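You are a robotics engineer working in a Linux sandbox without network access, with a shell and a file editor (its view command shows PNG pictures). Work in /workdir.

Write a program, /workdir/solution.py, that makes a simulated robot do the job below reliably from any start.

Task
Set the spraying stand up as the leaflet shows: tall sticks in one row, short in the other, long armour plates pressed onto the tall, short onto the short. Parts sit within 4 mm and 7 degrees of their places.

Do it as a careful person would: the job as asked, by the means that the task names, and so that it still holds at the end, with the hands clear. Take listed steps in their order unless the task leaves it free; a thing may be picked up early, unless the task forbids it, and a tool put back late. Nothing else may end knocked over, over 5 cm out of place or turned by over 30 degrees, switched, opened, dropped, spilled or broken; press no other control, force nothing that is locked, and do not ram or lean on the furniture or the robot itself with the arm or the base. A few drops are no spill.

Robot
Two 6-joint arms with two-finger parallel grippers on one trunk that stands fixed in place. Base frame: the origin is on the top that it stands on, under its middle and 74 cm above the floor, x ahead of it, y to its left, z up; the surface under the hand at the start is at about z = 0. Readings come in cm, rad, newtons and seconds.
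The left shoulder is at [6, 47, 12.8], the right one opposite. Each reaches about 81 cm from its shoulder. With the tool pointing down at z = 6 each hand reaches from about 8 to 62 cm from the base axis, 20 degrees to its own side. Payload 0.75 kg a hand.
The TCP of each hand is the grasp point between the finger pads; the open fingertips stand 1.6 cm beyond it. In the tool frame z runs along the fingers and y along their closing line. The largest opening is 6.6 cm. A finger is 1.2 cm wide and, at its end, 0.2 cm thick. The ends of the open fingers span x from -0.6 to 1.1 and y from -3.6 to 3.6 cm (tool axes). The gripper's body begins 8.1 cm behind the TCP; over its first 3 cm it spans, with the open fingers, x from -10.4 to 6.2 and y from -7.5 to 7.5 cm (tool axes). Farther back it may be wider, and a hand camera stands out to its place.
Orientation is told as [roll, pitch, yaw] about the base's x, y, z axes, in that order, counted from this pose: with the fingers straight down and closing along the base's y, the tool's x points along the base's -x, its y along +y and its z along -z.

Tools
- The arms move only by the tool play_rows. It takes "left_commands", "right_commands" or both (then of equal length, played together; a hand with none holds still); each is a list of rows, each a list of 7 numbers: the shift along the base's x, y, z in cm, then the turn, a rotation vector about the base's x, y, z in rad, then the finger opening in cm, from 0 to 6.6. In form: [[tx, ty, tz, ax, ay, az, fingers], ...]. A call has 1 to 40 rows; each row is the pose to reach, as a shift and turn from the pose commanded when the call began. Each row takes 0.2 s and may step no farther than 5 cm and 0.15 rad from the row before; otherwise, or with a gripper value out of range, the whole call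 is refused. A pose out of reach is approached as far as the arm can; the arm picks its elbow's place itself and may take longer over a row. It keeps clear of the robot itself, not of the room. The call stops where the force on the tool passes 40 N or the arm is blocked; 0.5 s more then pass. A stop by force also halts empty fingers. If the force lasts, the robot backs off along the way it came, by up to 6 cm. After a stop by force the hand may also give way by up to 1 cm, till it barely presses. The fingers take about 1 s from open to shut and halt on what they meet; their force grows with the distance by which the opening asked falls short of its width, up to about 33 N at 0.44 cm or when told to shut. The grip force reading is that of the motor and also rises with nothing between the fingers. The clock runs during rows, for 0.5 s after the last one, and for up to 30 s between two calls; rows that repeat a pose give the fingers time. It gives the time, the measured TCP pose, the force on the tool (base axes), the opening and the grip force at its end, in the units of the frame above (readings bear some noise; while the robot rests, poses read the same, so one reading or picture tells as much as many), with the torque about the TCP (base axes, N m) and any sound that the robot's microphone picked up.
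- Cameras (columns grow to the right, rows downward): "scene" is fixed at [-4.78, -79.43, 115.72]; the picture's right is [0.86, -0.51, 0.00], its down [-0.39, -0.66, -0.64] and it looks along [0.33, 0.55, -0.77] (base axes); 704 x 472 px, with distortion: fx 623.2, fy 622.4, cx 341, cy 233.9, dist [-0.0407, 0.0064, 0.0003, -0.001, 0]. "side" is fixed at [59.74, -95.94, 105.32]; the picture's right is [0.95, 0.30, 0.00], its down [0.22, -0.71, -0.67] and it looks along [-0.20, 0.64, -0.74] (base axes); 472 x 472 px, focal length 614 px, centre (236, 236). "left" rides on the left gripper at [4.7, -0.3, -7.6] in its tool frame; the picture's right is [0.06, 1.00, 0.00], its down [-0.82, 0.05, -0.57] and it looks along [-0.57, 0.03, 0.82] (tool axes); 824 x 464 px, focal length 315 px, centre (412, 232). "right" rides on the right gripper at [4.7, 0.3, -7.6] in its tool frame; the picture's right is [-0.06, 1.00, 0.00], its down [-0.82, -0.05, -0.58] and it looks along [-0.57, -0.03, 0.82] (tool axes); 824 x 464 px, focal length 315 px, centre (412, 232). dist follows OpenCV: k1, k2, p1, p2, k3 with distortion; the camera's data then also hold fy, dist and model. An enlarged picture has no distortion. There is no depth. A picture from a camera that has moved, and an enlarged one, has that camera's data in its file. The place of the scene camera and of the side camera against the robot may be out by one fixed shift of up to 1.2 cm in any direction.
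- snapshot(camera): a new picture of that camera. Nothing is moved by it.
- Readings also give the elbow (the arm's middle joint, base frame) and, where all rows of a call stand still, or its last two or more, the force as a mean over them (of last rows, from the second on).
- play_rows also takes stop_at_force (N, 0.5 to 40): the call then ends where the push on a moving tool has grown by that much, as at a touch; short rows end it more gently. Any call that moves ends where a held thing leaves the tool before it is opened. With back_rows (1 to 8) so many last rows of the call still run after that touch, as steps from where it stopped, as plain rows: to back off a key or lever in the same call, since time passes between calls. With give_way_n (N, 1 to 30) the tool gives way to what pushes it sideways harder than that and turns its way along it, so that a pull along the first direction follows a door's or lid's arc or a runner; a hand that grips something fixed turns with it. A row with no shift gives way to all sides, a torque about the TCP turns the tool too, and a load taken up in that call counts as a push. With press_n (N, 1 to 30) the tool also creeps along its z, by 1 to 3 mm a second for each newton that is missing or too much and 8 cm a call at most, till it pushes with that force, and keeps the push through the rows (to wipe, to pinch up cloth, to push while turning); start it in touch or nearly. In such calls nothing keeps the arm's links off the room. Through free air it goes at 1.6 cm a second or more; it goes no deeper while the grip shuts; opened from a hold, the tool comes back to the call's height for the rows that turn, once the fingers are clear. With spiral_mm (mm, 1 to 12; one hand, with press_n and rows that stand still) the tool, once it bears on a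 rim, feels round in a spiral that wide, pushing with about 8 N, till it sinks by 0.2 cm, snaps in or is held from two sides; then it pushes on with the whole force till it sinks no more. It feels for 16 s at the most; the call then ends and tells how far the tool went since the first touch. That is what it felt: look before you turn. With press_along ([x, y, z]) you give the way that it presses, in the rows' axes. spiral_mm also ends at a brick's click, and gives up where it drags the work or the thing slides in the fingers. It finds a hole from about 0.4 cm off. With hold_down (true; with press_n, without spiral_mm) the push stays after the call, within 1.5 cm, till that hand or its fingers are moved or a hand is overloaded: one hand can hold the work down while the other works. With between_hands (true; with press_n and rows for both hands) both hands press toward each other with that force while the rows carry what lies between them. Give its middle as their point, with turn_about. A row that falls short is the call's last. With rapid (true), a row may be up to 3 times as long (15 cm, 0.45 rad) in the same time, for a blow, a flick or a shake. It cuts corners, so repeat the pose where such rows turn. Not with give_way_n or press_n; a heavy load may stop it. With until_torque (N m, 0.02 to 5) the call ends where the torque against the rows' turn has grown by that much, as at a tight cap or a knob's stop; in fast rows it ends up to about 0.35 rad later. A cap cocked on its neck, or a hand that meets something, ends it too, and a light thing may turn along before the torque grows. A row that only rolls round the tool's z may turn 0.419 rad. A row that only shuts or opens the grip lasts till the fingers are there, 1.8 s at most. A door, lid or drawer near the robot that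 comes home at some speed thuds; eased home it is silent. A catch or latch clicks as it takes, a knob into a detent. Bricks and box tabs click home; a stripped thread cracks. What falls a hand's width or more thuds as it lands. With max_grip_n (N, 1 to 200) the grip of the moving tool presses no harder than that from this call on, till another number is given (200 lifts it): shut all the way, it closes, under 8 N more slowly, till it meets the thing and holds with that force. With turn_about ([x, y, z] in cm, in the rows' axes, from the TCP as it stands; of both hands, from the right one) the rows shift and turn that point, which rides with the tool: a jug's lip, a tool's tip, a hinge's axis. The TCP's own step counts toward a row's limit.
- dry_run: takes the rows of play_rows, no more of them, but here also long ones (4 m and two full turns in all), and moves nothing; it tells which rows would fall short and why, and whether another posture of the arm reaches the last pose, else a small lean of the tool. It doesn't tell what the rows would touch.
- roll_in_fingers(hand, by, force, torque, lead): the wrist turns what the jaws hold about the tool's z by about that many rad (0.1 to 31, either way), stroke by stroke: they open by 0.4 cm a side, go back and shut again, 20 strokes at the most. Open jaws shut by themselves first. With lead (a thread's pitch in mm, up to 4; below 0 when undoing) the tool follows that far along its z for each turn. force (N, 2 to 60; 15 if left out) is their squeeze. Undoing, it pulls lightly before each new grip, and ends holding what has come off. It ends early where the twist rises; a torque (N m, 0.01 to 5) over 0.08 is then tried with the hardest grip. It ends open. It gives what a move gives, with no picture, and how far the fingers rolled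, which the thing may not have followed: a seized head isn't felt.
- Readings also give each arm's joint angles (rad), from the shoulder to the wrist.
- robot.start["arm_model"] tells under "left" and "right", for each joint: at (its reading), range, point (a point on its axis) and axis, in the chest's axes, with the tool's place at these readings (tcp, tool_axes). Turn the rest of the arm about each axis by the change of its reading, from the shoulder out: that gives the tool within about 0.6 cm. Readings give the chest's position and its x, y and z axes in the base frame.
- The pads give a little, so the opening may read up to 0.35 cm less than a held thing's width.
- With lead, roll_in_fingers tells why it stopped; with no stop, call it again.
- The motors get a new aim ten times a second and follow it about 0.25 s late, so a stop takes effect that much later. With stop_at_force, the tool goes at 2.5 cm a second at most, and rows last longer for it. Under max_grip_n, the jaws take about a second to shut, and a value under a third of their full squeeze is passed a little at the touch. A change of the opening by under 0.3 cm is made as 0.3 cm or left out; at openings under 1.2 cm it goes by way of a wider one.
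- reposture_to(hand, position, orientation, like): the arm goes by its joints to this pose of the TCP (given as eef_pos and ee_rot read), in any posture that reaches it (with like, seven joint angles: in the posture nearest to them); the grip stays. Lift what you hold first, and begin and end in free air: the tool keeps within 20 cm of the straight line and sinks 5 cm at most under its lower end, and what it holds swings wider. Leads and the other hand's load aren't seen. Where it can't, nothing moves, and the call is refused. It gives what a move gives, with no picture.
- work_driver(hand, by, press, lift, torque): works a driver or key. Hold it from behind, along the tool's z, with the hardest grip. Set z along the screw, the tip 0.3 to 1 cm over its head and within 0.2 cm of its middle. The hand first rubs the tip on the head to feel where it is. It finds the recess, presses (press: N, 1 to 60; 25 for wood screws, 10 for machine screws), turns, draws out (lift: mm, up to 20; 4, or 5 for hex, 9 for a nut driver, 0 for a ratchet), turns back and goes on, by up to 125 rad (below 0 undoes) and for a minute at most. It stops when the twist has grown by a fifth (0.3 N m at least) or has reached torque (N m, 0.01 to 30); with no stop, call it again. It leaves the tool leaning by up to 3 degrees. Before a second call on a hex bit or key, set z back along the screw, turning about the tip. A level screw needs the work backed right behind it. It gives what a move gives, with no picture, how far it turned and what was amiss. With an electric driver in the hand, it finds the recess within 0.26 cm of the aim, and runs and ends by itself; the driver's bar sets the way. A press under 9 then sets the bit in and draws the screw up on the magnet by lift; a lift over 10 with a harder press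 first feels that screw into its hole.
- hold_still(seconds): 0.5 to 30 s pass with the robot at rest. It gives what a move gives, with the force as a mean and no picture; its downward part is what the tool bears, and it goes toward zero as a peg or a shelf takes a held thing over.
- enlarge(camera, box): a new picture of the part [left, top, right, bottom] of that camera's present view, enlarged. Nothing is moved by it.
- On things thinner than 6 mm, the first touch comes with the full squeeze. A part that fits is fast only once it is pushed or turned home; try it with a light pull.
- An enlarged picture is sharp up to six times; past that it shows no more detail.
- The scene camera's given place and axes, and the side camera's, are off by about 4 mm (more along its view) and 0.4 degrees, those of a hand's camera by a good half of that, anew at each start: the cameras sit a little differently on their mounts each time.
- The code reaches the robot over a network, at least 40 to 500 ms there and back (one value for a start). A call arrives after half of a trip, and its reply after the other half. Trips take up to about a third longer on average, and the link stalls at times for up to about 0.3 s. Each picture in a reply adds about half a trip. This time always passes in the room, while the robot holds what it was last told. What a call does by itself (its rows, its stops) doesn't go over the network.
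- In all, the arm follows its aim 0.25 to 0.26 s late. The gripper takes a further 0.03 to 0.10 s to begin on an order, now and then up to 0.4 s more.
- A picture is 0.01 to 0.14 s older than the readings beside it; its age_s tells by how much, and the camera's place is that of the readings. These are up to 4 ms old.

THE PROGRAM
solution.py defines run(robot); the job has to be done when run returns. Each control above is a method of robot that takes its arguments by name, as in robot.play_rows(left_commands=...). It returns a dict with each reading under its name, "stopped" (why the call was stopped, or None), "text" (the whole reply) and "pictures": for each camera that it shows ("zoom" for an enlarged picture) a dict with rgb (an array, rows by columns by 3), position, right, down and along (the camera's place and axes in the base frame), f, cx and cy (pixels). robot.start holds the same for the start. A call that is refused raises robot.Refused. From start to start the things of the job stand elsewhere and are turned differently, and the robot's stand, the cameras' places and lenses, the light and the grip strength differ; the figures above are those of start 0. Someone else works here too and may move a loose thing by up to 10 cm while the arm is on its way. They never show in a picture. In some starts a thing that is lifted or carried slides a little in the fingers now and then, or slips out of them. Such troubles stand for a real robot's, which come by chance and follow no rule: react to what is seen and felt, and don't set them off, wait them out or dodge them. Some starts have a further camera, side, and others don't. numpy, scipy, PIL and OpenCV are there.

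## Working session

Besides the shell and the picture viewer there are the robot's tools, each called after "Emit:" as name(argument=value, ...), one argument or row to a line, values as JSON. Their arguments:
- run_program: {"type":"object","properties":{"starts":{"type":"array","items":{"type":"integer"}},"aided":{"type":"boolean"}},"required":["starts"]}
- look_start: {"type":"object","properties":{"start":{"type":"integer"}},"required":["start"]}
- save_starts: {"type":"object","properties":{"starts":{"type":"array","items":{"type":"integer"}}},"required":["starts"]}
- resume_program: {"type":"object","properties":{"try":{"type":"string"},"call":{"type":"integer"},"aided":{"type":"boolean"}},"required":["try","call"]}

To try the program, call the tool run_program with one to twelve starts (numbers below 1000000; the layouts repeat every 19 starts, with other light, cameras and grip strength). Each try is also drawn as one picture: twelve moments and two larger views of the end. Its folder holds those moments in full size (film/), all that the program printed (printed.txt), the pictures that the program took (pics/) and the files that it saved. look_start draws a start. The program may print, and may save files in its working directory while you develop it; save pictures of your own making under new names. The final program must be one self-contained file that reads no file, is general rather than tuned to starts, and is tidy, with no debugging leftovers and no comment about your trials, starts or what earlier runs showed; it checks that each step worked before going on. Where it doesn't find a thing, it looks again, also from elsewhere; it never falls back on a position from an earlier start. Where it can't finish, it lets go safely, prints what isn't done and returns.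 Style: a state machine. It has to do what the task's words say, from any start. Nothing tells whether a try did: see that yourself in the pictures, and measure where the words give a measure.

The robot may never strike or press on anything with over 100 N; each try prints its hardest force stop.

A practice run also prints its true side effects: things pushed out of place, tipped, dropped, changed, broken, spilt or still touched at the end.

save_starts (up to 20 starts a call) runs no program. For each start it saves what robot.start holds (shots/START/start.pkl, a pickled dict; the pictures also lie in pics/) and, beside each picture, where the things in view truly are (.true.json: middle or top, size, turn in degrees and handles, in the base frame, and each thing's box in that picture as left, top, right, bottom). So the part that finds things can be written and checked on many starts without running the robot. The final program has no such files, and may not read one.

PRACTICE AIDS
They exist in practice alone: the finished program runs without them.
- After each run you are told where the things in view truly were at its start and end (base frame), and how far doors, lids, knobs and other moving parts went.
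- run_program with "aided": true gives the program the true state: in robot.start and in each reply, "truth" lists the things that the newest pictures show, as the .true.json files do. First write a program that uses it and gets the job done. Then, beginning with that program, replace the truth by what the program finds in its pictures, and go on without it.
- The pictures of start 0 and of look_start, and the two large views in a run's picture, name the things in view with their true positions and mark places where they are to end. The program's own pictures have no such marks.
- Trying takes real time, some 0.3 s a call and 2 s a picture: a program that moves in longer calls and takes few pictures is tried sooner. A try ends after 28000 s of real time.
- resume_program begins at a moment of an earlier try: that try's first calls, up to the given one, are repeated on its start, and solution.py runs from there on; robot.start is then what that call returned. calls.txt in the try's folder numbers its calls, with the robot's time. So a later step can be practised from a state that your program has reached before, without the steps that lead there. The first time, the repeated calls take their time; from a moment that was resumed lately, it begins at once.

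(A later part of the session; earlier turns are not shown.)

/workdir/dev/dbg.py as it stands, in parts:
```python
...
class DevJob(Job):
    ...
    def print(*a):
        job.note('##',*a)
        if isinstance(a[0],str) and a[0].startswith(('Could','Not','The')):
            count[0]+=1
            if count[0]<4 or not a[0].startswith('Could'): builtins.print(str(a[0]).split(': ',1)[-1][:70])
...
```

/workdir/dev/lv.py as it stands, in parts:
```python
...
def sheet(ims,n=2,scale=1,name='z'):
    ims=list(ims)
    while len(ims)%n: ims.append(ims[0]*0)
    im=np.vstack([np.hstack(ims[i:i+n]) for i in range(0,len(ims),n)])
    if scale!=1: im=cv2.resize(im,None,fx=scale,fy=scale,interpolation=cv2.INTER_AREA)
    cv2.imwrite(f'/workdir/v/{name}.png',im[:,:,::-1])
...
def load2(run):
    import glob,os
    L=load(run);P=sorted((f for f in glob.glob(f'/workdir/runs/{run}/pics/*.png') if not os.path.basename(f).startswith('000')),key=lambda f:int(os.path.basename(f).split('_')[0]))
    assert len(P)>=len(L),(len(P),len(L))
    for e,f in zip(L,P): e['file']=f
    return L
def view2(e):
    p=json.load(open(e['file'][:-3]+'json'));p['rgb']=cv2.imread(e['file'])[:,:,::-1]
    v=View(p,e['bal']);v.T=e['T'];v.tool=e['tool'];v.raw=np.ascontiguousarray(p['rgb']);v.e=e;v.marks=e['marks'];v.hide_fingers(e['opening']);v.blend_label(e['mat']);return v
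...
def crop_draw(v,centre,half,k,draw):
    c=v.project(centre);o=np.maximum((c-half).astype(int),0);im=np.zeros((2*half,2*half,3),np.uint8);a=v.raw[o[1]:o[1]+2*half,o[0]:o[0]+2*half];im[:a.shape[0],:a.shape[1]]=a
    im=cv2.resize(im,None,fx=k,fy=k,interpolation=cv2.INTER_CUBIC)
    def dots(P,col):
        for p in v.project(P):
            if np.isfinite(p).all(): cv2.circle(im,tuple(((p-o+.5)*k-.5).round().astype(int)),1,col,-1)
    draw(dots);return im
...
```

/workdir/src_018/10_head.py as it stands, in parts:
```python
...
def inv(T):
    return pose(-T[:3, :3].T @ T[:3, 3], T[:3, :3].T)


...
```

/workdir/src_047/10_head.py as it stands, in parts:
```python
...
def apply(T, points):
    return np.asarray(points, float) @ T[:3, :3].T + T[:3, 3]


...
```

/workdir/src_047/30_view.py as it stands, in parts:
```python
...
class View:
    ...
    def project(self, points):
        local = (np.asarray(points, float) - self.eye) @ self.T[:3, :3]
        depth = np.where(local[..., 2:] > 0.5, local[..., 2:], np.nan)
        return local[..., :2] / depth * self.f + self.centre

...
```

```bash
cd /workdir; cat src/60_world.py
```

```text
# -------------------------------------------------------------------- world

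class World:
    """What is known of the table: its fixtures, the loose parts and the parts on the stand."""
    TABLE_LOW, TABLE_HIGH = np.array([2.0, -58.0]), np.array([66.0, 58.0])
    ARM_BASE_HALF, MAST_HALF = (10.0, 10.0, 1.2), (5.0, 5.0, 3.0)
    ARM_BASE_GUARD, MAST_GUARD = (11.3, 11.1, 8.7), (6.3, 6.3, 6.9)

    def __init__(self, calibration, mat, arms):
        self.calibration, self.mat, self.arms = calibration, mat, arms
        self.racks = {}
        self.leaflet = None
        self.loose = []
        self.mounted = {}
        self.failed_grasps = []
        self.cells = np.mgrid[self.TABLE_LOW[0]:self.TABLE_HIGH[0]:2.5, self.TABLE_LOW[1]:self.TABLE_HIGH[1]:2.5,
                              0:1].reshape(3, -1).T
        self.unseen, self.doubts = np.zeros((2, len(self.cells)))

    def seat(self, kind, hole):
        """The pose in which a part belongs."""
        return self.calibration.stand @ flat_pose(*HOLES[hole, :2], 90 * DEG, STAND_TOP + kind.seat)

    def grounds(self):
        """The boxes on which parts can lie."""
        stand = self.calibration.stand
        table = pose((40, 0, -5)), (200, 200, 5)
        boxes = [table, (self.mat, (*MAT_HALF, MAT_TOP)), (stand, (*STAND_HALF, STAND_TOP))]
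        for side in (-1, 1):
            boxes.append((stand @ pose((side * (STAND_HALF[0] + 0.6), 0, 1.3)), (0.6, 2.7, 0.6)))
            boxes.append((stand @ pose((0, side * (STAND_HALF[1] + 0.6), 1.3)), (2.7, 0.6, 0.6)))
        return boxes + [(rack, RACK_HALF) for rack in self.racks.values()]

    def _leaflet_card(self, begin=-1.0):
        """The leaflet's face from so far above its foot; until it is found, one that may be anywhere behind the mat."""
        foot = self.mat @ pose((MAT_HALF[0] + 2, 0, 0)) if self.leaflet is None else self.leaflet
        width = LEAFLET_WIDTH + (20 if self.leaflet is None else 1)
        slope = pose((0, 0, 0.5), rot(-EY * LEAFLET_SLOPE))
        half = (LEAFLET_LENGTH - begin) / 2
        return foot @ slope @ pose((begin + half, 0, -1.5)), (half, width / 2, 1.5)

    def fixtures(self):
        boxes = [self._leaflet_card(), (pose((0, 0, 3)), self.MAST_HALF), (pose((0, 0, 60)), (2.5, 2.5, 60))]
        for x, y, _ in (arm.kin.shoulder for arm in self.arms):
            boxes += [(pose((x, y, 1.2)), self.ARM_BASE_HALF), (pose((x, y, 7)), (6, 6, 7))]
        return boxes

    def guards(self):
        """The boxes round the robot's body that its controller lets no hand enter, going by its own readings."""
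        return [(pose(), self.MAST_GUARD)] + [(pose(arm.kin.shoulder * [1, 1, 0]), half) for arm in self.arms
                                              for half in (self.ARM_BASE_GUARD, (5.8, 5.8, 17.0))]

    def part_boxes(self, without=None):
        return [(part.T, part.kind.half) for part in [*self.loose, *self.mounted.values()] if part is not without]

    def solids(self, without=None):
        return Solids(self.grounds() + self.fixtures() + self.part_boxes(without))

    def is_ready(self, kind, place):
        """Whether a part can go there now: the place is free and, on the stand, a plate finds its stick."""
        bare = isinstance(kind, Plate) and place.mount and (kind.stick, place.mount[1]) not in self.mounted
        return not bare and self.is_free(kind, place.T)

    def is_free(self, kind, T, only=None):
        """Whether a part could take this pose without touching a loose one, or only this one."""
        boxes = [(part.T, part.kind.half) for part in self.loose if only in (None, part)]
        return not boxes or (Solids(boxes).distance(apply(T, kind.balls[:, :3])) - kind.balls[:, 3]).min() > -0.35

    def open_places(self, kind):
        """The places on the stand that still wait for a part of this kind."""
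        return [Place(self.seat(kind, hole), mount=(kind, hole)) for hole in STEPS[kind]
                if (kind, hole) not in self.mounted]

    def free_spots(self, kind):
        """A few points on the mat, between the arms, with room round them for a part."""
        spots = apply(self.mat, [(x, y, MAT_TOP + 1) for x in (-11, -8, -5) for y in np.arange(-20, 21, 2.5)])
        room = Solids(self.grounds()[2:] + self.part_boxes()).distance(spots) - kind.half.max()
        merit = np.where(room > 1.2, np.minimum(room, 3.5) - 0.25 * np.abs(spots[:, 1]), -np.inf)
        for _ in range(3):
            if np.isfinite(merit.max()):
                spot = spots[merit.argmax()]
                merit[np.linalg.norm(spots - spot, axis=1) < 4.5] = -np.inf
                yield spot

    def holes_for(self, kind):
        """The open places of this kind on the stand and, for a stick, those in the racks."""
        holes = [hole for rack in self.racks.values() for hole in apply(rack, RACK_HOLES) if isinstance(kind, Stick)]
        places = [Place(pose(hole + kind.seat * EZ), in_hole=True) for hole in holes] + self.open_places(kind)
        return [place for place in places if self.is_ready(kind, place)]

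    def resting_places(self, kind, upright=False):
        """Where a part can be put down for the time being: in empty holes and on the mat."""
        places = [Place(place.T, in_hole=True) for place in self.holes_for(kind) if isinstance(kind, Stick)]
        places += [Place(pose((*spot[:2], MAT_TOP + np.abs(rest[2]) @ kind.half), rot(EZ * yaw * DEG) @ rest))
                   for spot in self.free_spots(kind) for rest in kind.RESTS
                   for yaw in range(0, 180 if rest[2, 2] > 0.9 else 360, 30)]
        places.sort(key=lambda place: place.T[2, 2] < 0.9)
        return [place for place in places if place.T[2, 2] > 0.9 or not upright]

    def skew(self, mount):
        """By how much a mounted part was last seen turned out of line."""
        return offset(self.seat(*mount), self.mounted[mount].T)[5]

    def missing(self, kind):
        """How many parts of this kind are neither mounted nor known to lie somewhere."""
        return len(self.open_places(kind)) - sum(part.kind is kind for part in self.loose)

    def suspect(self, point=None):
        """Marks the table as worth another search: most of all round this point, else round the mat."""
        self.cells[:, 2] = Solids(self.grounds()).height(self.cells) + 0.8
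        if point is None:
            away = np.linalg.norm(np.maximum(np.abs(apply(inv(self.mat), self.cells))[:, :2] - MAT_HALF, 0), axis=1)
        else:
            away = np.linalg.norm(self.cells[:, :2] - point[:2], axis=1)
        exposed = Solids(self.fixtures()).hit(self.cells + 40 * EZ, -EZ) > 40
        self.unseen = np.maximum(self.unseen, exposed / (1 + (away / 9) ** 2) ** 1.5)

    def forget(self, part):
        if part in self.loose:
            self.loose.remove(part)
            self.suspect(part.centre)

    def strike_off(self, mount):
        """Notes that a mounted part is gone from its place."""
        if mount in self.mounted:
            self.suspect(self.mounted.pop(mount).centre)

    def _cover(self, view):
        rays = self.cells - view.eye
        around = view.shows(self.cells + circle(np.zeros(3), 2.0, 6)[0][:, None]).mean(0)
        shown = around ** 2 * view.shows(self.cells) * (self.solids().hit(view.eye, rays) > 1)
        self.unseen *= 1 - 0.95 * shown * ramp(rays @ view.T[:3, 2], 55, 20) * steepness(view.eye, self.cells)

    def sight(self, view, centre, radius, without=None):
        """The view cropped to a place, with all that stands before it masked out; None if out of the picture."""
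        crop = view.cropped(centre, radius)
        if crop is not None:
            grid, (height, width) = crop.pixel_grid(3), crop.rgb.shape[:2]
            rays = unit(crop.rays(grid))
            depth = self.solids(without).hit(crop.eye, rays)
            nearer = depth < rays @ (centre - crop.eye)
            met = crop.eye + np.where(nearer, depth, 0)[..., None] * rays
            table_behind = np.any(np.abs(apply(inv(self.mat), crop.on_level(grid, 0.0))[..., :2]) > MAT_HALF, -1)
            hidden = (nearer & (met[..., 2] > centre[2] - 0.2) & (np.linalg.norm(met - centre, axis=-1) > 1.0)
                      & (table_behind | (met[..., 2] > MAT_TOP + 0.1)))
            bare = depth >= Solids(self.grounds()).hit(crop.eye, rays)
            hidden, bare = (mask.repeat(3, 0).repeat(3, 1)[:height, :width] for mask in (hidden, bare))
            crop.masks["free"][hidden] = 0
            crop.masks["bare"] = grown(bare.astype(np.uint8) * 255, -3)
        return crop

    def sight_of(self, view, part, share=0.7):
        """The same for a part; None unless this share of it shows."""
        sight = self.sight(view, part.centre, max(np.linalg.norm(part.kind.half), 2.5) + 0.6, part)
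        shown = sight is not None and sight.shows(part.kind.core(part.T)).mean() > share
        return sight if shown else None

    def is_sunk(self, kind, T):
        """Whether this is a stick with its whole peg in a hole."""
        tip = apply(T, -kind.half * EZ)
        return isinstance(kind, Stick) and T[2, 2] > PLUMB and Solids(self.grounds()).height(tip) - tip[2] > 1.1

    def fit_resting(self, kind, T, sights):
        """Fits a part that is mounted, stands or leans in a hole, stands or lies on the ground, or leans on an edge."""
        centre, grounds = T[:3, 3], Solids(self.grounds())
        if isinstance(kind, Plate) and centre[2] > STAND_TOP + kind.seat - 1:
            return fit_pose(kind, T, sights, pose(centre), (0.3, 0.3, 0.2, 2 * DEG, 2 * DEG, 0.5))
        if isinstance(kind, Stick) and T[2, 2] > PLUMB:
            foot = pose((*centre[:2], grounds.height(centre)))
            start = shifted(foot, (kind.seat if self.is_sunk(kind, T) else kind.half[2]) * EZ)
            return fit_pose(kind, start, sights, foot, (0.7, 0.7, 0.1, DEG, DEG, 1e-3))
        if isinstance(kind, Stick) and T[2, 2] > STEEP:
            rim = T @ pose((kind.CAUGHT - kind.half[2]) * EZ)
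            return fit_pose(kind, T, sights, rim, (0.1, 0.1, 0.2, 5 * DEG, 5 * DEG, 1e-3))
        levels = grounds.height(apply(T, LATTICE * (kind.half + 0.4)))
        ground = levels[np.abs(levels - centre[2] + kind.depth(T)).argmin()]
        level = pose(centre, kind.levelled(T[:3, :3]))
        leaning = np.ptp(levels) > 0.1 and not is_near(T, level, 1, 6 * DEG)
        T, give = (T, 7 * DEG) if leaning else (level, 0.7 * DEG)
        for _ in range(1 + leaning):
            T = shifted(T, (ground + kind.depth(T) - T[2, 3]) * EZ)
            fit = fit_pose(kind, T, sights, pose(T[:3, 3]), (2, 2, 0.04 + 0.06 * leaning, give, give, 0.5))
            T = fit.T
        return fit

    def _is_borne(self, fit):
        """Whether a loose part could rest like that: not sunk in the ground, and with something under its middle."""
        if fit.T[2, 3] > STAND_TOP + fit.kind.seat - 1 or (isinstance(fit.kind, Stick) and fit.T[2, 2] > STEEP):
            return True
        points = apply(fit.T, LATTICE * fit.kind.half)
        gaps = Solids(self.grounds()).distance(points)
        feet = points[gaps < 0.3, :2] - fit.T[:2, 3]
        return gaps.min() > -0.35 and len(feet) > 0 and (feet @ compass(8).T).max(0).min() > -0.3

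    def _best_fit(self, guesses, sights):
        """The likeliest of these guesses, fitted."""
        fits = [self.fit_resting(kind, T, sights) for kind, T in guesses]
        weights = np.array([min(sight.scale_at(fits[0].T[:3, 3]), 20) for sight in sights]) ** 2
        costs = [np.average([fit.kind.mismatch(sight, fit.T) for sight in sights], weights=weights)
                 - 0.3 * fit.found + 0.3 * (not self._is_borne(fit)) + 0.03 * fit.kind.oddness(fit.T) for fit in fits]
        return fits[np.argmin(costs)]

    def _unexplained(self, view, colour, without=None):
        """The view with all masked out that known things account for; the leaflet's margin is plain grey."""
        known, rest = view.blank(), copy.copy(view)
        for T, half in [self._leaflet_card(-1.0 if colour == "grey" else 3.0)] + self.part_boxes(without):
            view.silhouette(apply(T, np.mgrid[-1:1:9j, -1:1:9j, -1:1:2j].reshape(3, -1).T * half), known)
        for hole in apply(self.calibration.stand, HOLES):
            view.silhouette(circle(hole, RING_RADIUS + 0.1, 10)[0], known)
        rest.masks = dict(view.masks, free=view.masks["free"] & ~grown(known, 1))
        return rest

    def _blobs(self, view, colour):
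        """Outlines of the patches of this colour, and the ground under each."""
        patches = (view.masks[colour] & view.masks["free"] > 127).astype(np.uint8)
        grounds = Solids([(shifted(T, 0.6 * EZ), half) for T, half in self.grounds()])
        for contour in cv2.findContours(grown(grown(patches, -1), 1), cv2.RETR_EXTERNAL, cv2.CHAIN_APPROX_NONE)[0]:
            blob = contour[:, 0].astype(float)
            ray = view.rays(blob.mean(0))
            if ray[2] > -0.3 * np.linalg.norm(ray):
                continue
            point = view.eye + grounds.hit(view.eye, ray) * ray
            scale = view.scale_at(point)
            if (scale > 6 and 0.7 < cv2.contourArea(contour) / scale ** 2 < 22
                    and np.all(point[:2] > self.TABLE_LOW) and np.all(point[:2] < self.TABLE_HIGH)):
                yield blob, point

    def _stick_guesses(self, view, point, kind):
        """The likeliest poses of a stick that shows before this point: lying, on its peg, or in a hole."""
        grounds, taken = Solids(self.grounds()), {hole for _, hole in self.mounted}
        holes = [hole for k, hole in enumerate(apply(self.calibration.stand, HOLES)) if k not in taken]
        holes += [hole for rack in self.racks.values() for hole in apply(rack, RACK_HOLES)]
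        near = [hole for hole in holes
                if np.linalg.norm(np.cross(hole + kind.half * EZ - point, unit(view.eye - point))) < kind.half[2] + 1]
        in_hole = [kind.guess_in_hole(view, near)] if near else []
        return [*kind.guesses(view, point, grounds), kind.guess_on_peg(view, point, grounds), *in_hole]

    def _guesses(self, view, blob, point, colour):
        """The likeliest kinds and poses for a blob: flat on each level near it, or leaning from one to another."""
        kinds = [kind for kind in STEPS if kind.colour == colour]
        if isinstance(kinds[0], Stick):
            return [(kinds[0], T) for T in self._stick_guesses(view, point, kinds[0])]
        ring, _, outward = circle(point, 2.2, 24)
        levels = Solids(self.grounds()).height(ring).round(1)
        supports = [(level, np.eye(3)) for level in np.unique(levels)]
        if len(supports) > 1:
            axis = unit(np.cross(levels @ outward, EZ))
            supports += [(levels.min(), rot(axis * lean * DEG)) for lean in (13, 27)]
        guesses = []
        for ground, tilt in supports:
            ranked = sorted(guesses_from_blob(view, blob, ground, tilt, kinds), key=lambda guess: guess[0])
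            guesses += [guess for guess in ranked if guess[0] < ranked[0][0] + 0.1][:8]
        return [(kind, T) for error, kind, T in guesses if error < 0.35]

    @staticmethod
    def _credible(fit, sight):
        return fit.seen > 0.55 and fit.found > 0.55 and fit.kind.shows_in(sight, fit.T)

    def study(self, part, view):
        """Judges anew what a loose part is and how it lies; tells whether it is there and known well enough."""
        sight = self.sight_of(view, part)
        if sight is None:
            return isinstance(part.kind, Stick) and part.best_scale > 10
        guesses = [(part.kind, part.T)]
        if not self.is_sunk(part.kind, part.T):
            rest = self._unexplained(view, part.kind.colour, part)
            for blob, point in self._blobs(rest, part.kind.colour):
                gap = point - part.centre
                steep = isinstance(part.kind, Stick) and part.upright
                if np.linalg.norm(np.cross(gap, unit(view.eye - point)) if steep else gap) < 2:
                    guesses += self._guesses(rest, blob, point, part.kind.colour)
        sights = [sight] + part.sights
        fit = self._best_fit(guesses, sights)
        if not self._credible(fit, sight) and part.sights:
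            sights = [sight]
            fit = self._best_fit(guesses, sights)
        if not self._credible(fit, sight):
            return False
        part.kind, part.T = fit.kind, closest_twin(fit.kind, fit.T, part.T)
        part.sights = sights[:1] + sorted(sights[1:], key=lambda old: -old.scale_at(part.centre))[:2]
        return True

    def _fit_seated(self, kind, seat, sight):
        """Fits a plate on its pin, however it is turned there, or a stick in its hole, even if it leans."""
        if isinstance(kind, Plate):
            return self._best_fit([(kind, seat @ flat_pose(0, 0, turn * DEG))
                                   for turn in (0, -20, 20, -45, 45, 70, -70)], [sight])
        plumb, other = (self.fit_resting(kind, T, [sight])
                        for T in (seat, kind.guess_in_hole(sight, [apply(seat, -kind.seat * EZ)])))
        return other if other.found > plumb.found + 0.12 and self._credible(other, sight) else plumb

    def verify(self, mount, view):
        """Whether the view shows a mounted part well, and at its place; one that is plainly gone is struck off."""
        part, seat = self.mounted[mount], self.seat(*mount)
        part.T = seat @ flat_pose(0, 0, self.skew(mount))
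        sight, plate = self.sight_of(view, part), isinstance(part.kind, Plate)
        if sight is None or sight.scale_at(part.centre) < 10 or (plate and steepness(view.eye, part.centre) < 0.75):
            return False
        fit = self._fit_seated(part.kind, seat, sight)
        if self._credible(fit, sight) and np.linalg.norm(fit.T[:3, 3] - seat[:3, 3]) < 0.7:
            part.T = closest_twin(part.kind, fit.T, seat)
            return True
        if part.kind.presence(sight, seat) < 0.3:
            self.strike_off(mount)
        return False

    def _presence(self, view, part, share=0.7):
        """How much of a part shows its colour where it should be, and the sight; nan where the view can't tell."""
        sight = self.sight_of(view, part, share)
        if sight is None or sight.scale_at(part.centre) < 6 or part.kind.end_on(part.T, view.eye):
            return np.nan, None
        return part.kind.presence(sight, part.T), sight

    def _scan_seats(self, view):
        """Keeps track of the bare sticks on the stand, and finds parts that got into a hole or onto a pin unnoticed."""
        for (kind, hole), part in list(self.mounted.items()):
            if isinstance(kind, Stick) and sum(other == hole for _, other in self.mounted) == 1:
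                presence, sight = self._presence(view, part, share=0.45)
                if presence < 0.28 or (presence < 0.65 and self._fit_seated(kind, part.T, sight).T[2, 2] < PLUMB):
                    self.strike_off((kind, hole))
        for kind in STEPS:
            for place in self.holes_for(kind) if self.missing(kind) > 0 else []:
                presence, sight = self._presence(view, Part(kind, place.T))
                if presence > (0.6 if isinstance(kind, Stick) else 0.4):
                    fit = self._fit_seated(kind, place.T, sight)
                    self._add(fit, sight, place.mount if fit.T[2, 2] > PLUMB else None)

    def scan(self, view):
        """Drops the parts that are gone, refines the loose ones that show well and adds new ones."""
        self._cover(view)
        for part in list(self.loose):
            presence, sight = self._presence(view, part)
            if presence < 0.15:
                self.forget(part)
            elif sight:
                closer = sight.scale_at(part.centre) > (0.8 if isinstance(part.kind, Plate) else 1.5) * part.best_scale
                if closer or len(part.sights) < 2:
                    self.study(part, view)
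        self._scan_seats(view)
        for colour in [kind.colour for kind in (TALL_STICK, SHORT_STICK) if self.missing(kind) > 0] + [Plate.colour]:
            rest = self._unexplained(view, colour)
            for blob, point in self._blobs(rest, colour):
                guesses = self._guesses(rest, blob, point, colour)
                sight = self.sight(view, point, 3.0 if colour == "grey" else 6.0) if guesses else None
                if sight is not None:
                    self._add(self._best_fit(guesses, [sight]), sight)

    def add_rack(self, kind, rack, views):
        """Takes in a rack and the sticks that stand in it, and sets the rack right by them."""
        self.racks[kind] = rack
        parts = [Part(kind, pose(hole + kind.seat * EZ)) for hole in apply(rack, RACK_HOLES)]
        self.loose += parts
        shifts = []
        for part in parts:
            sights = [sight for sight in (self.sight_of(view, part) for view in views) if sight is not None]
            part.sights = sorted(sights, key=lambda sight: -sight.scale_at(part.centre))[:3]
            if part.sights:
                fit = self.fit_resting(kind, part.T, part.sights)
                shifts.append(fit.T[:3, 3] - part.centre)
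                part.T = fit.T
        if shifts:
            self.racks[kind] = shifted(rack, np.median(shifts, 0) * [1, 1, 0])

    def _add(self, fit, sight, mount=None):
        """Takes in a new part; if it does not show well enough, its place is marked for a closer look."""
        if Solids(self.part_boxes() + self.fixtures()).distance(fit.kind.core(fit.T)).min() < -0.1:
            return
        part = Part(fit.kind, fit.T, [sight])
        vague = isinstance(fit.kind, Plate) and (fit.seen < 0.75 or fit.found < 0.7 or not self._is_borne(fit))
        if vague or not self._credible(fit, sight):
            cell = np.linalg.norm(self.cells - part.centre, axis=1).argmin()
            self.doubts[cell] += 1
            self.unseen[cell] += (3 + 17 * ramp(fit.found, 0.4, 0.9)) / self.doubts[cell] ** 2
        elif mount:
            self.mounted[mount] = part
        else:
            self.loose.append(part)
```

```bash
cd /workdir; cat src/50_things.py
```

```text
# ------------------------------------------------------------------- things

STEEP, PLUMB = np.cos(45 * DEG), np.cos(8 * DEG)


def enter_box(origin, rays, half):
    """How far along each ray a box is entered, inf for a miss; all in the box's axes."""
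    rays = np.where(np.abs(rays) < 1e-9, 1e-9, rays)
    a, b = (-half - origin) / rays, (half - origin) / rays
    near, far = np.minimum(a, b).max(-1), np.maximum(a, b).min(-1)
    return np.where((near <= far) & (near > 0), near, np.inf)


class Solids:
    """Boxes, each a pose and half sizes, to keep clear of and to hide things."""
    FAR = 7.0

    def __init__(self, boxes):
        self.boxes = [(T, np.asarray(half, float)) for T, half in boxes]

    def distance(self, points):
        """From each point to the nearest box, up to FAR; negative inside."""
        flat = points.reshape(-1, 3)
        low, high = np.fmin.reduce(flat) - self.FAR, np.fmax.reduce(flat) + self.FAR
        nearest = np.full(len(flat), self.FAR)
        for T, half in self.boxes:
            extent = np.abs(T[:3, :3]) @ half
            if np.all(T[:3, 3] + extent > low) and np.all(T[:3, 3] - extent < high):
                x, y, z = np.abs(T[:3, :3].T @ (flat - T[:3, 3]).T) - half[:, None]
                outside = np.sqrt(np.maximum(x, 0) ** 2 + np.maximum(y, 0) ** 2 + np.maximum(z, 0) ** 2)
                nearest = np.minimum(nearest, outside + np.minimum(np.maximum(np.maximum(x, y), z), 0))
        return nearest.reshape(points.shape[:-1])

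    def hit(self, origin, rays):
        return np.min([enter_box((origin - T[:3, 3]) @ T[:3, :3], rays @ T[:3, :3], half)
                       for T, half in self.boxes], 0)

    def height(self, points):
        """The height of the topmost surface at these places."""
        return 50 - self.hit(points * [1, 1, 0] + 50 * EZ, -EZ)


def grasp(point, yaw, lean, depth):
    """The tool's pose when a point lies between the pads, so far behind the fingertips."""
    R = tool_rotation(yaw * DEG, lean * DEG)
    return pose(point - R @ (TIPS - depth * EZ), R)


class Grasps:
    """Ways to hold a part: tool poses in its axes, widths, costs, and which will do for mounting it."""

    def __init__(self, rows):
        self.tools, self.widths, self.costs, self.firm = map(np.array, zip(*rows))


class Stick:
    """A painting stick along its z: peg, coloured body, collar, pointed pin."""
    RADIUS, PEG, COLLAR, PIN, CAUGHT = 0.6, 1.6, 0.3, 1.0, 0.45
    SYMMETRIES = np.array([flat_pose(0, 0, turn * DEG) for turn in range(0, 360, 15)])
    RESTS, SETTLING = [rot(EY * 90 * DEG)], [0]
    STRAY = 0.0

    def __init__(self, name, length, colour):
        self.name, self.colour = name, colour
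        self.half = np.array([self.RADIUS, self.RADIUS, length / 2])
        self.low, self.high = self.PEG - length / 2, length / 2 - self.PIN - self.COLLAR
        self.seat = -self.low
        self.hull = np.vstack([circle(z * EZ, self.RADIUS, 8)[0] for z in (self.low, self.high)])
        self.balls = np.array([[0, 0, z, self.RADIUS] for z in np.linspace(0.5 - length / 2, length / 2 - 0.5, 9)])
        width, body = 2 * self.RADIUS, self.high - self.low
        high = [(grasp((self.high - drop) * EZ, 0, lean, 0.95), width,
                 0.1 * drop + ramp((body - drop) * np.sin(lean * DEG), 3.6, 5.0) + 0.3 * (lean < 10), True)
                for lean in (5, 15, 24, 32, 39, 46, 53) for drop in (1.3, 2.4)]
        by_tips = [(grasp((self.high - 2.4) * EZ, 0, lean, 0.15), width, 1.5, 0 < lean < 70)
                   for lean in (-45, -38, 52, 60, 67, 90)]
        anywhere = [(grasp(z * EZ, 0, lean, 0.15), width, 3.0, False)
                    for z in np.linspace(self.low + 0.35, self.high - 0.3, 6) for lean in range(40, 141, 10)]
        askew = [(pose(z * EZ, rot(EX * twist * DEG)) @ grasp(np.zeros(3), 0, lean, 0.2), width + 0.15, 5.0, False)
                 for z in np.linspace(self.low + 1.2, self.high - 1.2, 3) for lean in (70, 90, 110)
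                 for twist in (-16, 16)]
        rolled = [(grasp(z * EZ, roll, lean, 0.15), width, 3.5, False) for lean in range(60, 121, 15)
                  for z in np.linspace(self.low + 0.35, self.high - 0.3, 4) for roll in (-5, 5)]
        self.grasps = Grasps(high + by_tips + anywhere + askew + rolled)

    @staticmethod
    def end_on(T, eye):
        """Whether too little of the body shows from there."""
        return abs(unit(eye - T[:3, 3]) @ T[:3, 2]) > np.cos(14 * DEG)

    def depth(self, T):
        """How far it reaches down from its middle."""
        return max(abs(T[2, 2]) * self.half[2], 0.7 * abs(T[2, 2]) * self.half[2] + self.RADIUS)

    @staticmethod
    def _along(axis):
        side = unit(np.cross(EZ, axis))
        return np.c_[np.cross(side, axis), side, axis]

    def levelled(self, R):
        return self._along(unit(R[:, 2] * [1, 1, 0]))

    @staticmethod
    def oddness(T):
        return 2.0 * (STEEP < T[2, 2] < PLUMB)

    def core(self, T):
        return apply(T, segment(self.low * EZ, self.high * EZ, 0.5)[0])

    def outline(self, eye):
        """Points on the coloured body's outline as seen from eye, their tangents and outward directions."""
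        heading = np.arctan2(eye[1], eye[0])
        grazing = np.arccos(self.RADIUS / max(np.hypot(eye[0], eye[1]), self.RADIUS))
        pieces = []
        for angle in (heading - grazing, heading + grazing):
            outward = rot(EZ * angle) @ EX
            points, tangents = segment(self.low * EZ, self.high * EZ, 0.3)
            pieces.append((points + self.RADIUS * outward, tangents, np.tile(outward, (len(points), 1))))
        for z, end in ((self.low, -1), (self.high, 1)):
            far_side = end < 0 and eye[2] < z
            outward = rot(np.outer(heading + np.pi * far_side + np.linspace(-1, 1, 7), EZ)) @ EX
            pieces.append((z * EZ + self.RADIUS * outward, np.cross(EZ, outward), np.tile(end * EZ, (7, 1))))
        return stacked(pieces)

    def presence(self, view, T):
        """How much of the body's visible length shows its colour, in the middle or beside a gleam."""
        core, across = self.core(T), np.outer((-0.42, 0, 0.42), unit(np.cross(T[:3, 2], T[:3, 3] - view.eye)))
        visible = view.shows(core)
        return view.colour_at(self.colour, core + across[:, None]).max(0) @ visible / max(visible.sum(), 1)

    def shows_in(self, view, T):
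        return self.presence(view, T) > 0.45

    def _mismatches(self, view, centres, axes):
        """For each pose: low where the body alone has its colour, the collar is white and the peg is of brass."""
        body = np.linspace(self.low + 0.25, self.high - 0.25, 9)
        probes = np.array([(z, y, 1) for z in body for y in (-0.35, 0.35)]
                          + [(z, y, 0) for z in body for y in (-0.9, 0.9)]
                          + [(z, y, 0) for z in (self.low - 0.5, self.low - 1, self.high + 0.4, self.high + 0.8)
                             for y in (-0.48, 0.48)])
        across = unit(np.cross(axes, centres - view.eye))
        points = centres[:, None] + probes[:, :1] * axes[:, None] + probes[:, 1:2] * across[:, None]
        coloured = view.colour_at(self.colour, points)
        costs = np.where(probes[:, 2] > 0, 1 - 2 * coloured, coloured) * view.shows(points)
        collars = centres + (self.high + self.COLLAR / 2) * axes + self.RADIUS * np.cross(axes, across)
        pegs = centres[:, None] + (self.low - np.c_[[0.5, 0.9, 1.3]]) * axes[:, None]
        ends = 2 * view.colour_at("grey", collars) + view.colour_at("yellow", pegs).sum(1)
        return (costs.sum(1) - ends) / (2 * len(body))

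    def mismatch(self, view, T):
        return self._mismatches(view, T[None, :3, 3], T[None, :3, 2])[0]

    def _lying(self, places, grounds):
        """Middles and axes of sticks laid on the ground at these x, y and headings."""
        pitches = np.arange(-36, 37, 3)[:, None] * DEG
        spans = np.linspace(-1, 1, 15) * (self.half[2] - 0.1)
        z = spans / np.cos(pitches)
        radii = np.select([np.abs(z) > self.half[2], (z > self.low) & (z < self.high)], [-np.inf, self.RADIUS], 0.25)
        headings = rot(np.outer(places[:, 2], EZ)) @ EX
        floors = grounds.height(places[:, None] + spans[:, None] * headings[:, None])
        heights = (floors[:, None] + radii - spans * np.tan(pitches)).max(-1)
        pitch = pitches[(heights + 0.3 * np.abs(pitches.T)).argmin(1)]
        return np.c_[places[:, :2], heights.min(1)], np.cos(pitch) * headings + np.sin(pitch) * EZ

    def guesses(self, view, point, grounds):
        """The two poses, one for each way round, in which a stick that lies near this point fits the view best."""
        random = np.random.default_rng(0)
        places = point * [1, 1, 0] + random.uniform(-1, 1, (3000, 3)) * (self.half[2], self.half[2], np.pi)
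        for spread in (0.6, 0.25, 0.1, 0):
            centres, axes = self._lying(places, grounds)
            order = np.argsort(self._mismatches(view, centres, axes))
            places = np.repeat(places[order[:12]], 40, 0) + random.normal(0, spread, (480, 3)) * (1, 1, 0.25)
            places[::2, 2] += np.pi
        other = order[np.argmax(axes[order] @ axes[order[0]] < 0)]
        return [pose(centres[k], self._along(axes[k])) for k in (order[0], other)]

    def _best_of(self, view, tips, axes):
        k = np.argmin(self._mismatches(view, tips + self.half[2] * axes, axes))
        side = unit(np.cross(axes[k], EX))
        return pose(tips[k] + self.half[2] * axes[k], np.c_[np.cross(side, axes[k]), side, axes[k]])

    def guess_on_peg(self, view, point, grounds):
        """The pose that fits best if the stick stands on its peg, between the camera and this point."""
        back = unit((view.eye - point) * [1, 1, 0])
        way = min(np.linalg.norm((view.eye - point)[:2]), 12.0)
        tips = point + np.mgrid[-0.6:way:0.15, -0.6:0.7:0.2].reshape(2, -1).T @ [back, np.cross(EZ, back)]
        tips[:, 2] = grounds.height(tips)
        return self._best_of(view, tips, np.tile(EZ, (len(tips), 1)))

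    def guess_in_hole(self, view, holes):
        """The pose that fits best if the stick stands in one of these holes, or leans with its peg's tip in it."""
        axes = np.vstack([EZ] + [np.c_[np.sin(tilt) * compass(60), np.full(60, np.cos(tilt))]
                                 for tilt in np.arange(15, 43, 3) * DEG])
        depths = np.where(axes[:, 2:] < 1, self.CAUGHT, self.PEG)
        return self._best_of(view, np.vstack([hole - depths * axes for hole in holes]), np.tile(axes, (len(holes), 1)))


class Plate:
    """An armour plate: a channel along its x, open towards -z, with a round socket in its middle."""
    WALL, SOCKET = 0.2, 0.66
    ATTITUDES = [rot(axis * angle * DEG) for axis, angle in
                 ((EX, 0), (EX, 90), (EX, -90), (EX, 180), (EY, 90), (EY, -90))]
    SYMMETRIES = np.array([flat_pose(0, 0, turn * DEG) for turn in (0, 180)])
    RESTS, SETTLING = ATTITUDES[:2], [0, -15 * DEG, 15 * DEG]
    STRAY = 0.6
    colour = "grey"

    def __init__(self, name, length, stick):
        self.name, self.stick = name, stick
        self.half = x, y, z = np.array([length / 2, 0.9, 0.65])
        self.seat = stick.seat + stick.high + stick.COLLAR + z
        self.hull = CORNERS * self.half
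        self.balls = np.array([[a, b, 0, z] for a in np.linspace(0.5 - x, x - 0.5, 5) for b in (-0.35, 0.35)])
        leans, depths = np.arange(-180, 180, 7.5), (0.45, 0.3, 0.15, -0.1)
        across = [(grasp(np.zeros(3), 0, lean, depth), 2 * y, 2 * (0.45 - depth), abs(lean) < 50 and depth > 0)
                  for lean in leans for depth in depths]
        endwise = [(grasp(np.zeros(3), 90, lean, depth), length, 2 * (0.45 - depth) + 0.8, False)
                   for lean in leans for depth in depths]
        flatwise = [(pose(rotation=side) @ grasp(np.zeros(3), 0, lean, depth), 2 * z, 1.4 - 2 * depth, False)
                    for side in self.ATTITUDES[1:3] for lean in leans[np.abs(leans) < 61] for depth in depths[:3:2]]
        self.grasps = Grasps(across + endwise + flatwise)
        t, inner, roof = self.WALL / 2, y - self.WALL, z - self.WALL
        self.pieces = Solids([(pose((0, 0, z - t)), (x, y, t)), (pose((0, y - t, 0)), (x, t, z)),
                              (pose((0, t - y, 0)), (x, t, z))]
                             + [(flat_pose(0, 0, turn * DEG), (0.95 * self.SOCKET, 0.25, z)) for turn in (0, 45, -45)])
        profile = np.array([[0, -y, z], [0, y, z], [0, y, -z], [0, inner, -z], [0, inner, roof],
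                            [0, -inner, roof], [0, -inner, -z], [0, -y, -z]])
        normals = np.cross(EX, unit(np.roll(profile, -1, 0) - profile))
        lines = [(profile[k] - x * EX, profile[k] + x * EX, normals[k] + normals[k - 1], k < 2, k not in (3, 6))
                 for k in (0, 1, 2, 3, 6, 7)]
        lines += [(profile[k] + end, profile[(k + 1) % 8] + end, normals[k] + unit(end), False, k in (0, 1, 7))
                  for k in range(8) for end in (x * EX, -x * EX)]
        pieces = [(*circle(-z * EZ, self.SOCKET, 14)[:2], np.tile(-EZ, (14, 1)), *np.zeros((2, 14), bool))]
        for a, b, outward, *flags in lines:
            points, tangents = segment(a, b, 0.25)
            each = (len(points), 1)
            pieces.append((points, tangents, np.tile(unit(outward), each), *np.tile(flags, each).T))
        *self.edges, self.creases, self.outer = stacked(pieces)

    @staticmethod
    def end_on(T, eye):
        return False

    def depth(self, T):
        return np.abs(T[2, :3]) @ self.half

    @staticmethod
    def levelled(R):
        """The nearest attitude in which it lies flat on one of its faces."""
        up = R[:, np.abs(R[2]).argmax()]
        up = up * np.sign(up[2])
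        return rot(np.cross(up, EZ) / np.sinc(angle_between(up, EZ) / np.pi)) @ R

    @staticmethod
    def oddness(T):
        """How seldom a plate lies so."""
        return float(T[2, 2] < 0.99) + float(T[2, 2] < -0.5) + 2.0 * (abs(T[2, 0]) > 0.7)

    def core(self, T):
        """Points on the face that lies uppermost, where the light shows its colour."""
        axis = np.abs(T[2, :3]).argmax()
        points = np.mgrid[-0.8:0.8:5j, -0.6:0.6:3j, -0.6:0.6:3j].reshape(3, -1).T
        points[:, axis] = np.sign(T[2, axis])
        return apply(T, points * self.half)

    def _clear(self, eye):
        """For each edge point, how far beyond it the sight goes on, as a share of its distance."""
        points, _, outward = self.edges
        return self.pieces.hit(eye, points + 0.03 * outward - eye) - 1

    def outline(self, eye):
        """Points on the outline and the outer creases as seen from eye, their tangents and outward directions."""
        beyond = self._clear(eye)
        return [column[np.isinf(beyond) | (self.creases & (beyond > 0))] for column in self.edges]

    def presence(self, view, T):
        return view.colour_at(self.colour, self.core(T)).mean()

    def shows_in(self, view, T):
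        """Whether the upper face is grey and has edges all round."""
        axis = np.abs(T[2, :3]).argmax()
        corners = np.insert([(-1, -1), (1, -1), (1, 1), (-1, 1)], axis, np.sign(T[2, axis]), axis=1)
        corners = apply(T, corners * self.half)
        points, tangents = stacked(segment(a, b, 0.25) for a, b in zip(corners, np.roll(corners, 1, 0)))
        plain = view.contrast(points, tangents, round(0.05 * view.scale_at(T[:3, 3])) + 1)[view.shows(points)]
        return self.presence(view, T) > 0.6 and plain.sum() > 0.75 * len(plain)

    def _wrong_face(self, view, T):
        """Above zero where a smooth face shows in place of the socket, or the other way round."""
        facing = np.sign(apply(inv(T), view.eye)[2])
        along = np.linspace(-1, 1, 21)
        points = apply(T, [[(x, y, facing * self.half[2]) for x in along] for y in np.linspace(-0.55, 0.55, 7)])
        pixels = view.project(points)
        if not view.shows(points).all():
            return 0.0
        light = np.log(sample(view.rgb, pixels).mean(2) / 256 + 12)
        light = light - light.mean(1, keepdims=True) - np.outer(light @ along / (along @ along), along)
        across, (dx, dy) = pixels[-1, 10] - pixels[0, 10], unit(pixels[3, -1] - pixels[3, 0])
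        return facing * (ramp(light.std(), 0.03, 0.1) - 0.5) * ramp(abs(across @ (dy, -dx)), 2.5, 6)

    def mismatch(self, view, T):
        """Low where the edges that should show do so, the plate covers no ground and nothing round it is grey."""
        scale, eye = view.scale_at(T[:3, 3]), apply(inv(T), view.eye)
        step = max(1, int(scale / 10))
        grey, mat, wood, dark, free, bare = (view.masks[name][::step, ::step] / 255
                                             for name in ("grey", "mat", "wood", "dark", "free", "bare"))
        covered = np.isfinite(self.pieces.hit(eye, view.rays(view.pixel_grid(step)) @ T[:3, :3]))
        area = np.sum(np.where(covered, np.maximum(mat, wood) * (1 - dark), grey * bare) * free) * (step / scale) ** 2
        points, tangents = (column[self.outer & (self._clear(eye) > 0)] for column in self.edges[:2])
        points, tangents = apply(T, points), tangents @ T[:3, :3].T
        lengths = np.linalg.norm(view.project(points + 0.25 * tangents) - view.project(points), axis=1) / scale
        edges = np.nansum((0.6 - view.contrast(points, tangents, round(0.02 * scale))) * lengths * view.shows(points))
        return area / 8 + 0.05 * edges + 0.25 * self._wrong_face(view, T)


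TALL_STICK, SHORT_STICK = Stick("tall stick", 9.9, "red"), Stick("short stick", 6.9, "yellow")
LONG_PLATE, SHORT_PLATE = Plate("long plate", 4.4, TALL_STICK), Plate("short plate", 3.0, SHORT_STICK)
# The leaflet's steps: each kind of part, and the holes of the stand that it goes to.
STEPS = {TALL_STICK: range(0, 4), LONG_PLATE: range(0, 4), SHORT_STICK: range(4, 8), SHORT_PLATE: range(4, 8)}


@dataclass(eq=False)
class Part:
    kind: object
    T: np.ndarray
    sights: list = field(default_factory=list)
    failures: float = 0
    home: bool = False

    @property
    def centre(self):
        return self.T[:3, 3]

    @property
    def upright(self):
        return self.T[2, 2] > STEEP

    @property
    def best_scale(self):
        """Pixels for each cm in the closest sight of it."""
        return max((sight.scale_at(self.centre) for sight in self.sights), default=0.0)


@dataclass(eq=False)
class Place:
    """A pose in which a part rests or is to rest: on the ground, in a hole, or mounted for good."""
    T: np.ndarray
    in_hole: bool = False
    mount: tuple = None
    part: Part = None


@dataclass
class Fit:
    """A part's fitted pose; seen and found are shares of its outline in the first view."""
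    kind: object
    T: np.ndarray
    seen: float
    found: float


def closest_twin(kind, T, other):
    """Of the poses in which the part looks as in T, the one that is turned least from the other."""
    twins = T @ kind.SYMMETRIES
    return twins[np.einsum("nij,ij->n", twins[:, :3, :3], other[:3, :3]).argmax()]


def fit_pose(kind, start, views, frame, sigma, reaches=(0.5, 0.25, 0.12)):
    """Fits a part's outline to the views; it may leave start by about sigma, told in the axes of frame."""
    R, step, T = frame[:3, :3], np.zeros(6), start
    seen = found = 0.0
    for reach in reaches:
        marks = []
        for view in views:
            local, tangents, outward = kind.outline(apply(inv(T), view.eye))
            use = view.shows(apply(T, local))
            scale = view.scale_at(T[:3, 3])
            hits, normals, pixels = view.trace(apply(T, local[use]), tangents[use] @ T[:3, :3].T,
                                               outward[use] @ T[:3, :3].T, kind.colour,
                                               max(2, round(reach * scale)), kind.STRAY)
            marks.append((view, local[use][hits], normals, pixels, scale, use))
        for narrowing in (0.7, 0.4, 0.3):
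            information, pull = np.diag(1 / np.square(sigma)), -step / np.square(sigma)
            for view, local, normals, pixels, scale, use in marks[::-1]:
                points = apply(T, local)
                misses = np.nan_to_num(np.sum((pixels - view.project(points)) * normals, 1), nan=99)
                G = np.nan_to_num(view.gradient(points, normals))
                A = np.c_[G @ R, np.cross(points - frame[:3, 3] - R @ step[:3], G) @ R]
                weighted = A.T * robust_weights(misses, max(narrowing * reach * scale, 1.5)) / (1 + 0.03 * scale) ** 2
                information, pull = information + weighted @ A, pull + weighted @ misses
                seen, found = use.mean(), np.sum(np.abs(misses) < 1 + 0.035 * scale) / max(use.sum(), 1)
            step = step + np.linalg.solve(information, pull)
            T = nudged(frame, step) @ inv(frame) @ start
    return Fit(kind, T, seen, found)


def guesses_from_blob(view, blob, ground, tilt, kinds):
    """Poses of plates on the ground, tilted so, that would give a blob about this outline: each with its error."""
    directions = compass(16)
    extent = (blob @ directions.T).max(0) + 0.5
    middle = (blob.min(0) + blob.max(0)) / 2
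    turns = tilt @ rot(np.outer(np.arange(0, 180, 6) * DEG, EZ))
    for kind in kinds:
        for attitude in kind.ATTITUDES:
            rotations = turns @ attitude
            heights = ground + np.abs(rotations[:, 2]) @ kind.half
            centres = np.array([view.on_level(middle, z) for z in heights])
            upper = kind.hull[kind.hull @ attitude[2] > 0]
            for hull in (kind.hull, upper):
                gaps = extent - (view.project(hull @ rotations.swapaxes(1, 2) + centres[:, None]) @ directions.T).max(1)
                shifts = gaps @ directions / 8
                errors = np.nan_to_num(np.abs(gaps - shifts @ directions.T).mean(1), nan=1e3)
                k = errors.argmin()
                T = pose(view.on_level(middle + shifts[k], heights[k]), rotations[k])
                yield errors[k] / view.scale_at(centres[k]), kind, T


def find_rack(views, mat, kind):
    """The pose of the rack in which these sticks stand, or None."""
    scale = 4
    low, high = mat[:2, 3] - MAT_HALF - 3, mat[:2, 3] + MAT_HALF + 3
    levels = RACK_TOP + np.linspace(0.6, kind.high - kind.low - 0.6, 4)
    votes = np.min([sum(top_view(view, kind.colour, z, low, high, scale) for view in views)
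                    / (0.7 + sum(top_view(view, "free", z, low, high, scale) for view in views)) for z in levels], 0)
    votes = cv2.GaussianBlur(votes, (0, 0), 1.5)
    peaks = np.argwhere((votes > 0.25) & (votes == cv2.dilate(votes, np.ones((21, 21))))) / scale + low
    best = (0.0, None)
    for a, b in itertools.combinations(peaks, 2):
        if abs(np.linalg.norm(b - a) - np.ptp(RACK_HOLES[:, 1])) < 1:
            rack = flat_pose(*(a + b) / 2, np.arctan2(a[0] - b[0], b[1] - a[1]), RACK_TOP - RACK_HALF[2])
            score = sample(votes, (apply(rack, RACK_HOLES)[:, :2] - low)[:, ::-1] * scale).mean()
            best = max(best, (score, rack), key=lambda entry: entry[0])
    return best[1] if best[0] > 0.3 else None


def find_leaflet(views, mat):
    """The pose of the middle of the leaflet's foot, or None."""
    scale = 3
    low, high = mat[:2, 3] + [MAT_HALF[0] - 3, -55], mat[:2, 3] + [MAT_HALF[0] + 25, 55]
    paper, wood, blue, free = (sum(top_view(view, name, 0.3, low, high, scale) for view in views)
                               for name in ("grey", "wood", "mat", "free"))

    def shape(x, y):
        beyond = np.maximum(-x, np.abs(y) - LEAFLET_WIDTH / 2)
        return np.clip(-beyond * scale, -1, 1) * (np.abs(beyond) < 2) * (x < 6)

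    contrast = (paper - 3 * wood - 3 * blue).clip(-free, free) / (free + 0.3)
    return match_shape(contrast, low, scale, (12, 28), np.arange(-15, 15.1, 0.5) * DEG, shape)
```

```bash
cd /workdir/dev; cat > q1.py <<'EOF'
from lv import *
run=sys.argv[1];ids=[int(x) for x in sys.argv[2].split(',')]
L=load2(run);ims=[]
for i in ids:
    e=L[i];v=view2(e)
    ts=[t for t in (e['truth'] or []) if 'tall' in t['name'] and t['tilt']>40]
    print(i,e['state'],e['arm'],[(apply(inv(e['mat']),t['centre']),t['tilt'],t.get('turn')) for t in ts],'leaf',apply(inv(e['mat']),e['leaflet'][:3,3]),[(k,apply(inv(e['mat']),T[:3,3])) for k,T in e['loose'] if 'tall' in k])
    if ts: c=np.array(ts[0]['centre'])
    im=crop_draw(v,c,110,2,lambda d:None) if np.isfinite(v.project(c)).all() and (v.project(c)>0).all() and (v.project(c)<[824,464]).all() else np.zeros((440,440,3),np.uint8)
    cv2.putText(im,str(i),(5,20),0,0.7,(255,255,0),2);ims.append(im)
sheet(ims,4,0.9)
EOF
python q1.py 047_start26 44,45,46,47,48,49,50,51,52,53,54,55
```

```text
44 SEARCH left [(array([16.2, -4.1,  0.6]), 90, None)] leaf [18.33 -0.33  0.  ] [('tall stick', array([15.74, -4.66,  0.57]))]
45 SHOVE right [(array([16.2, -4.1,  0.6]), 90, None)] leaf [18.33 -0.33  0.  ] [('tall stick', array([15.74, -4.66,  0.57]))]
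46 SHOVE right [(array([18.5, -4. ,  0.6]), 90, None)] leaf [18.33 -0.33  0.  ] []
47 SHOVE right [(array([18.5, -4. ,  0.6]), 90, None)] leaf [18.33 -0.33  0.  ] [('tall stick', array([18.05, -4.6 ,  0.6 ]))]
48 SHOVE right [(array([18.7, -6.4,  0.6]), 90, None)] leaf [18.33 -0.33  0.  ] []
49 SHOVE right [(array([18.7, -6.4,  0.6]), 90, None)] leaf [18.33 -0.33  0.  ] [('tall stick', array([18.2 , -6.98,  0.6 ]))]
50 SHOVE right [(array([18.8, -8.1,  0.6]), 90, None)] leaf [18.33 -0.33  0.  ] []
51 SEARCH right [(array([18.8, -8.1,  0.6]), 90, None)] leaf [18.33 -0.33  0.  ] []
52 SEARCH right [(array([18.8, -8.1,  0.6]), 90, None)] leaf [18.33 -0.33  0.  ] []
53 SEARCH right [(array([18.8, -8.1,  0.6]), 90, None)] leaf [18.33 -0.33  0.  ] []
54 SEARCH right [(array([18.8, -8.1,  0.6]), 90, None)] leaf [18.33 -0.33  0.  ] []
55 SEARCH right [(array([18.8, -8.1,  0.6]), 90, None)] leaf [18.33 -0.33  0.  ] []
```

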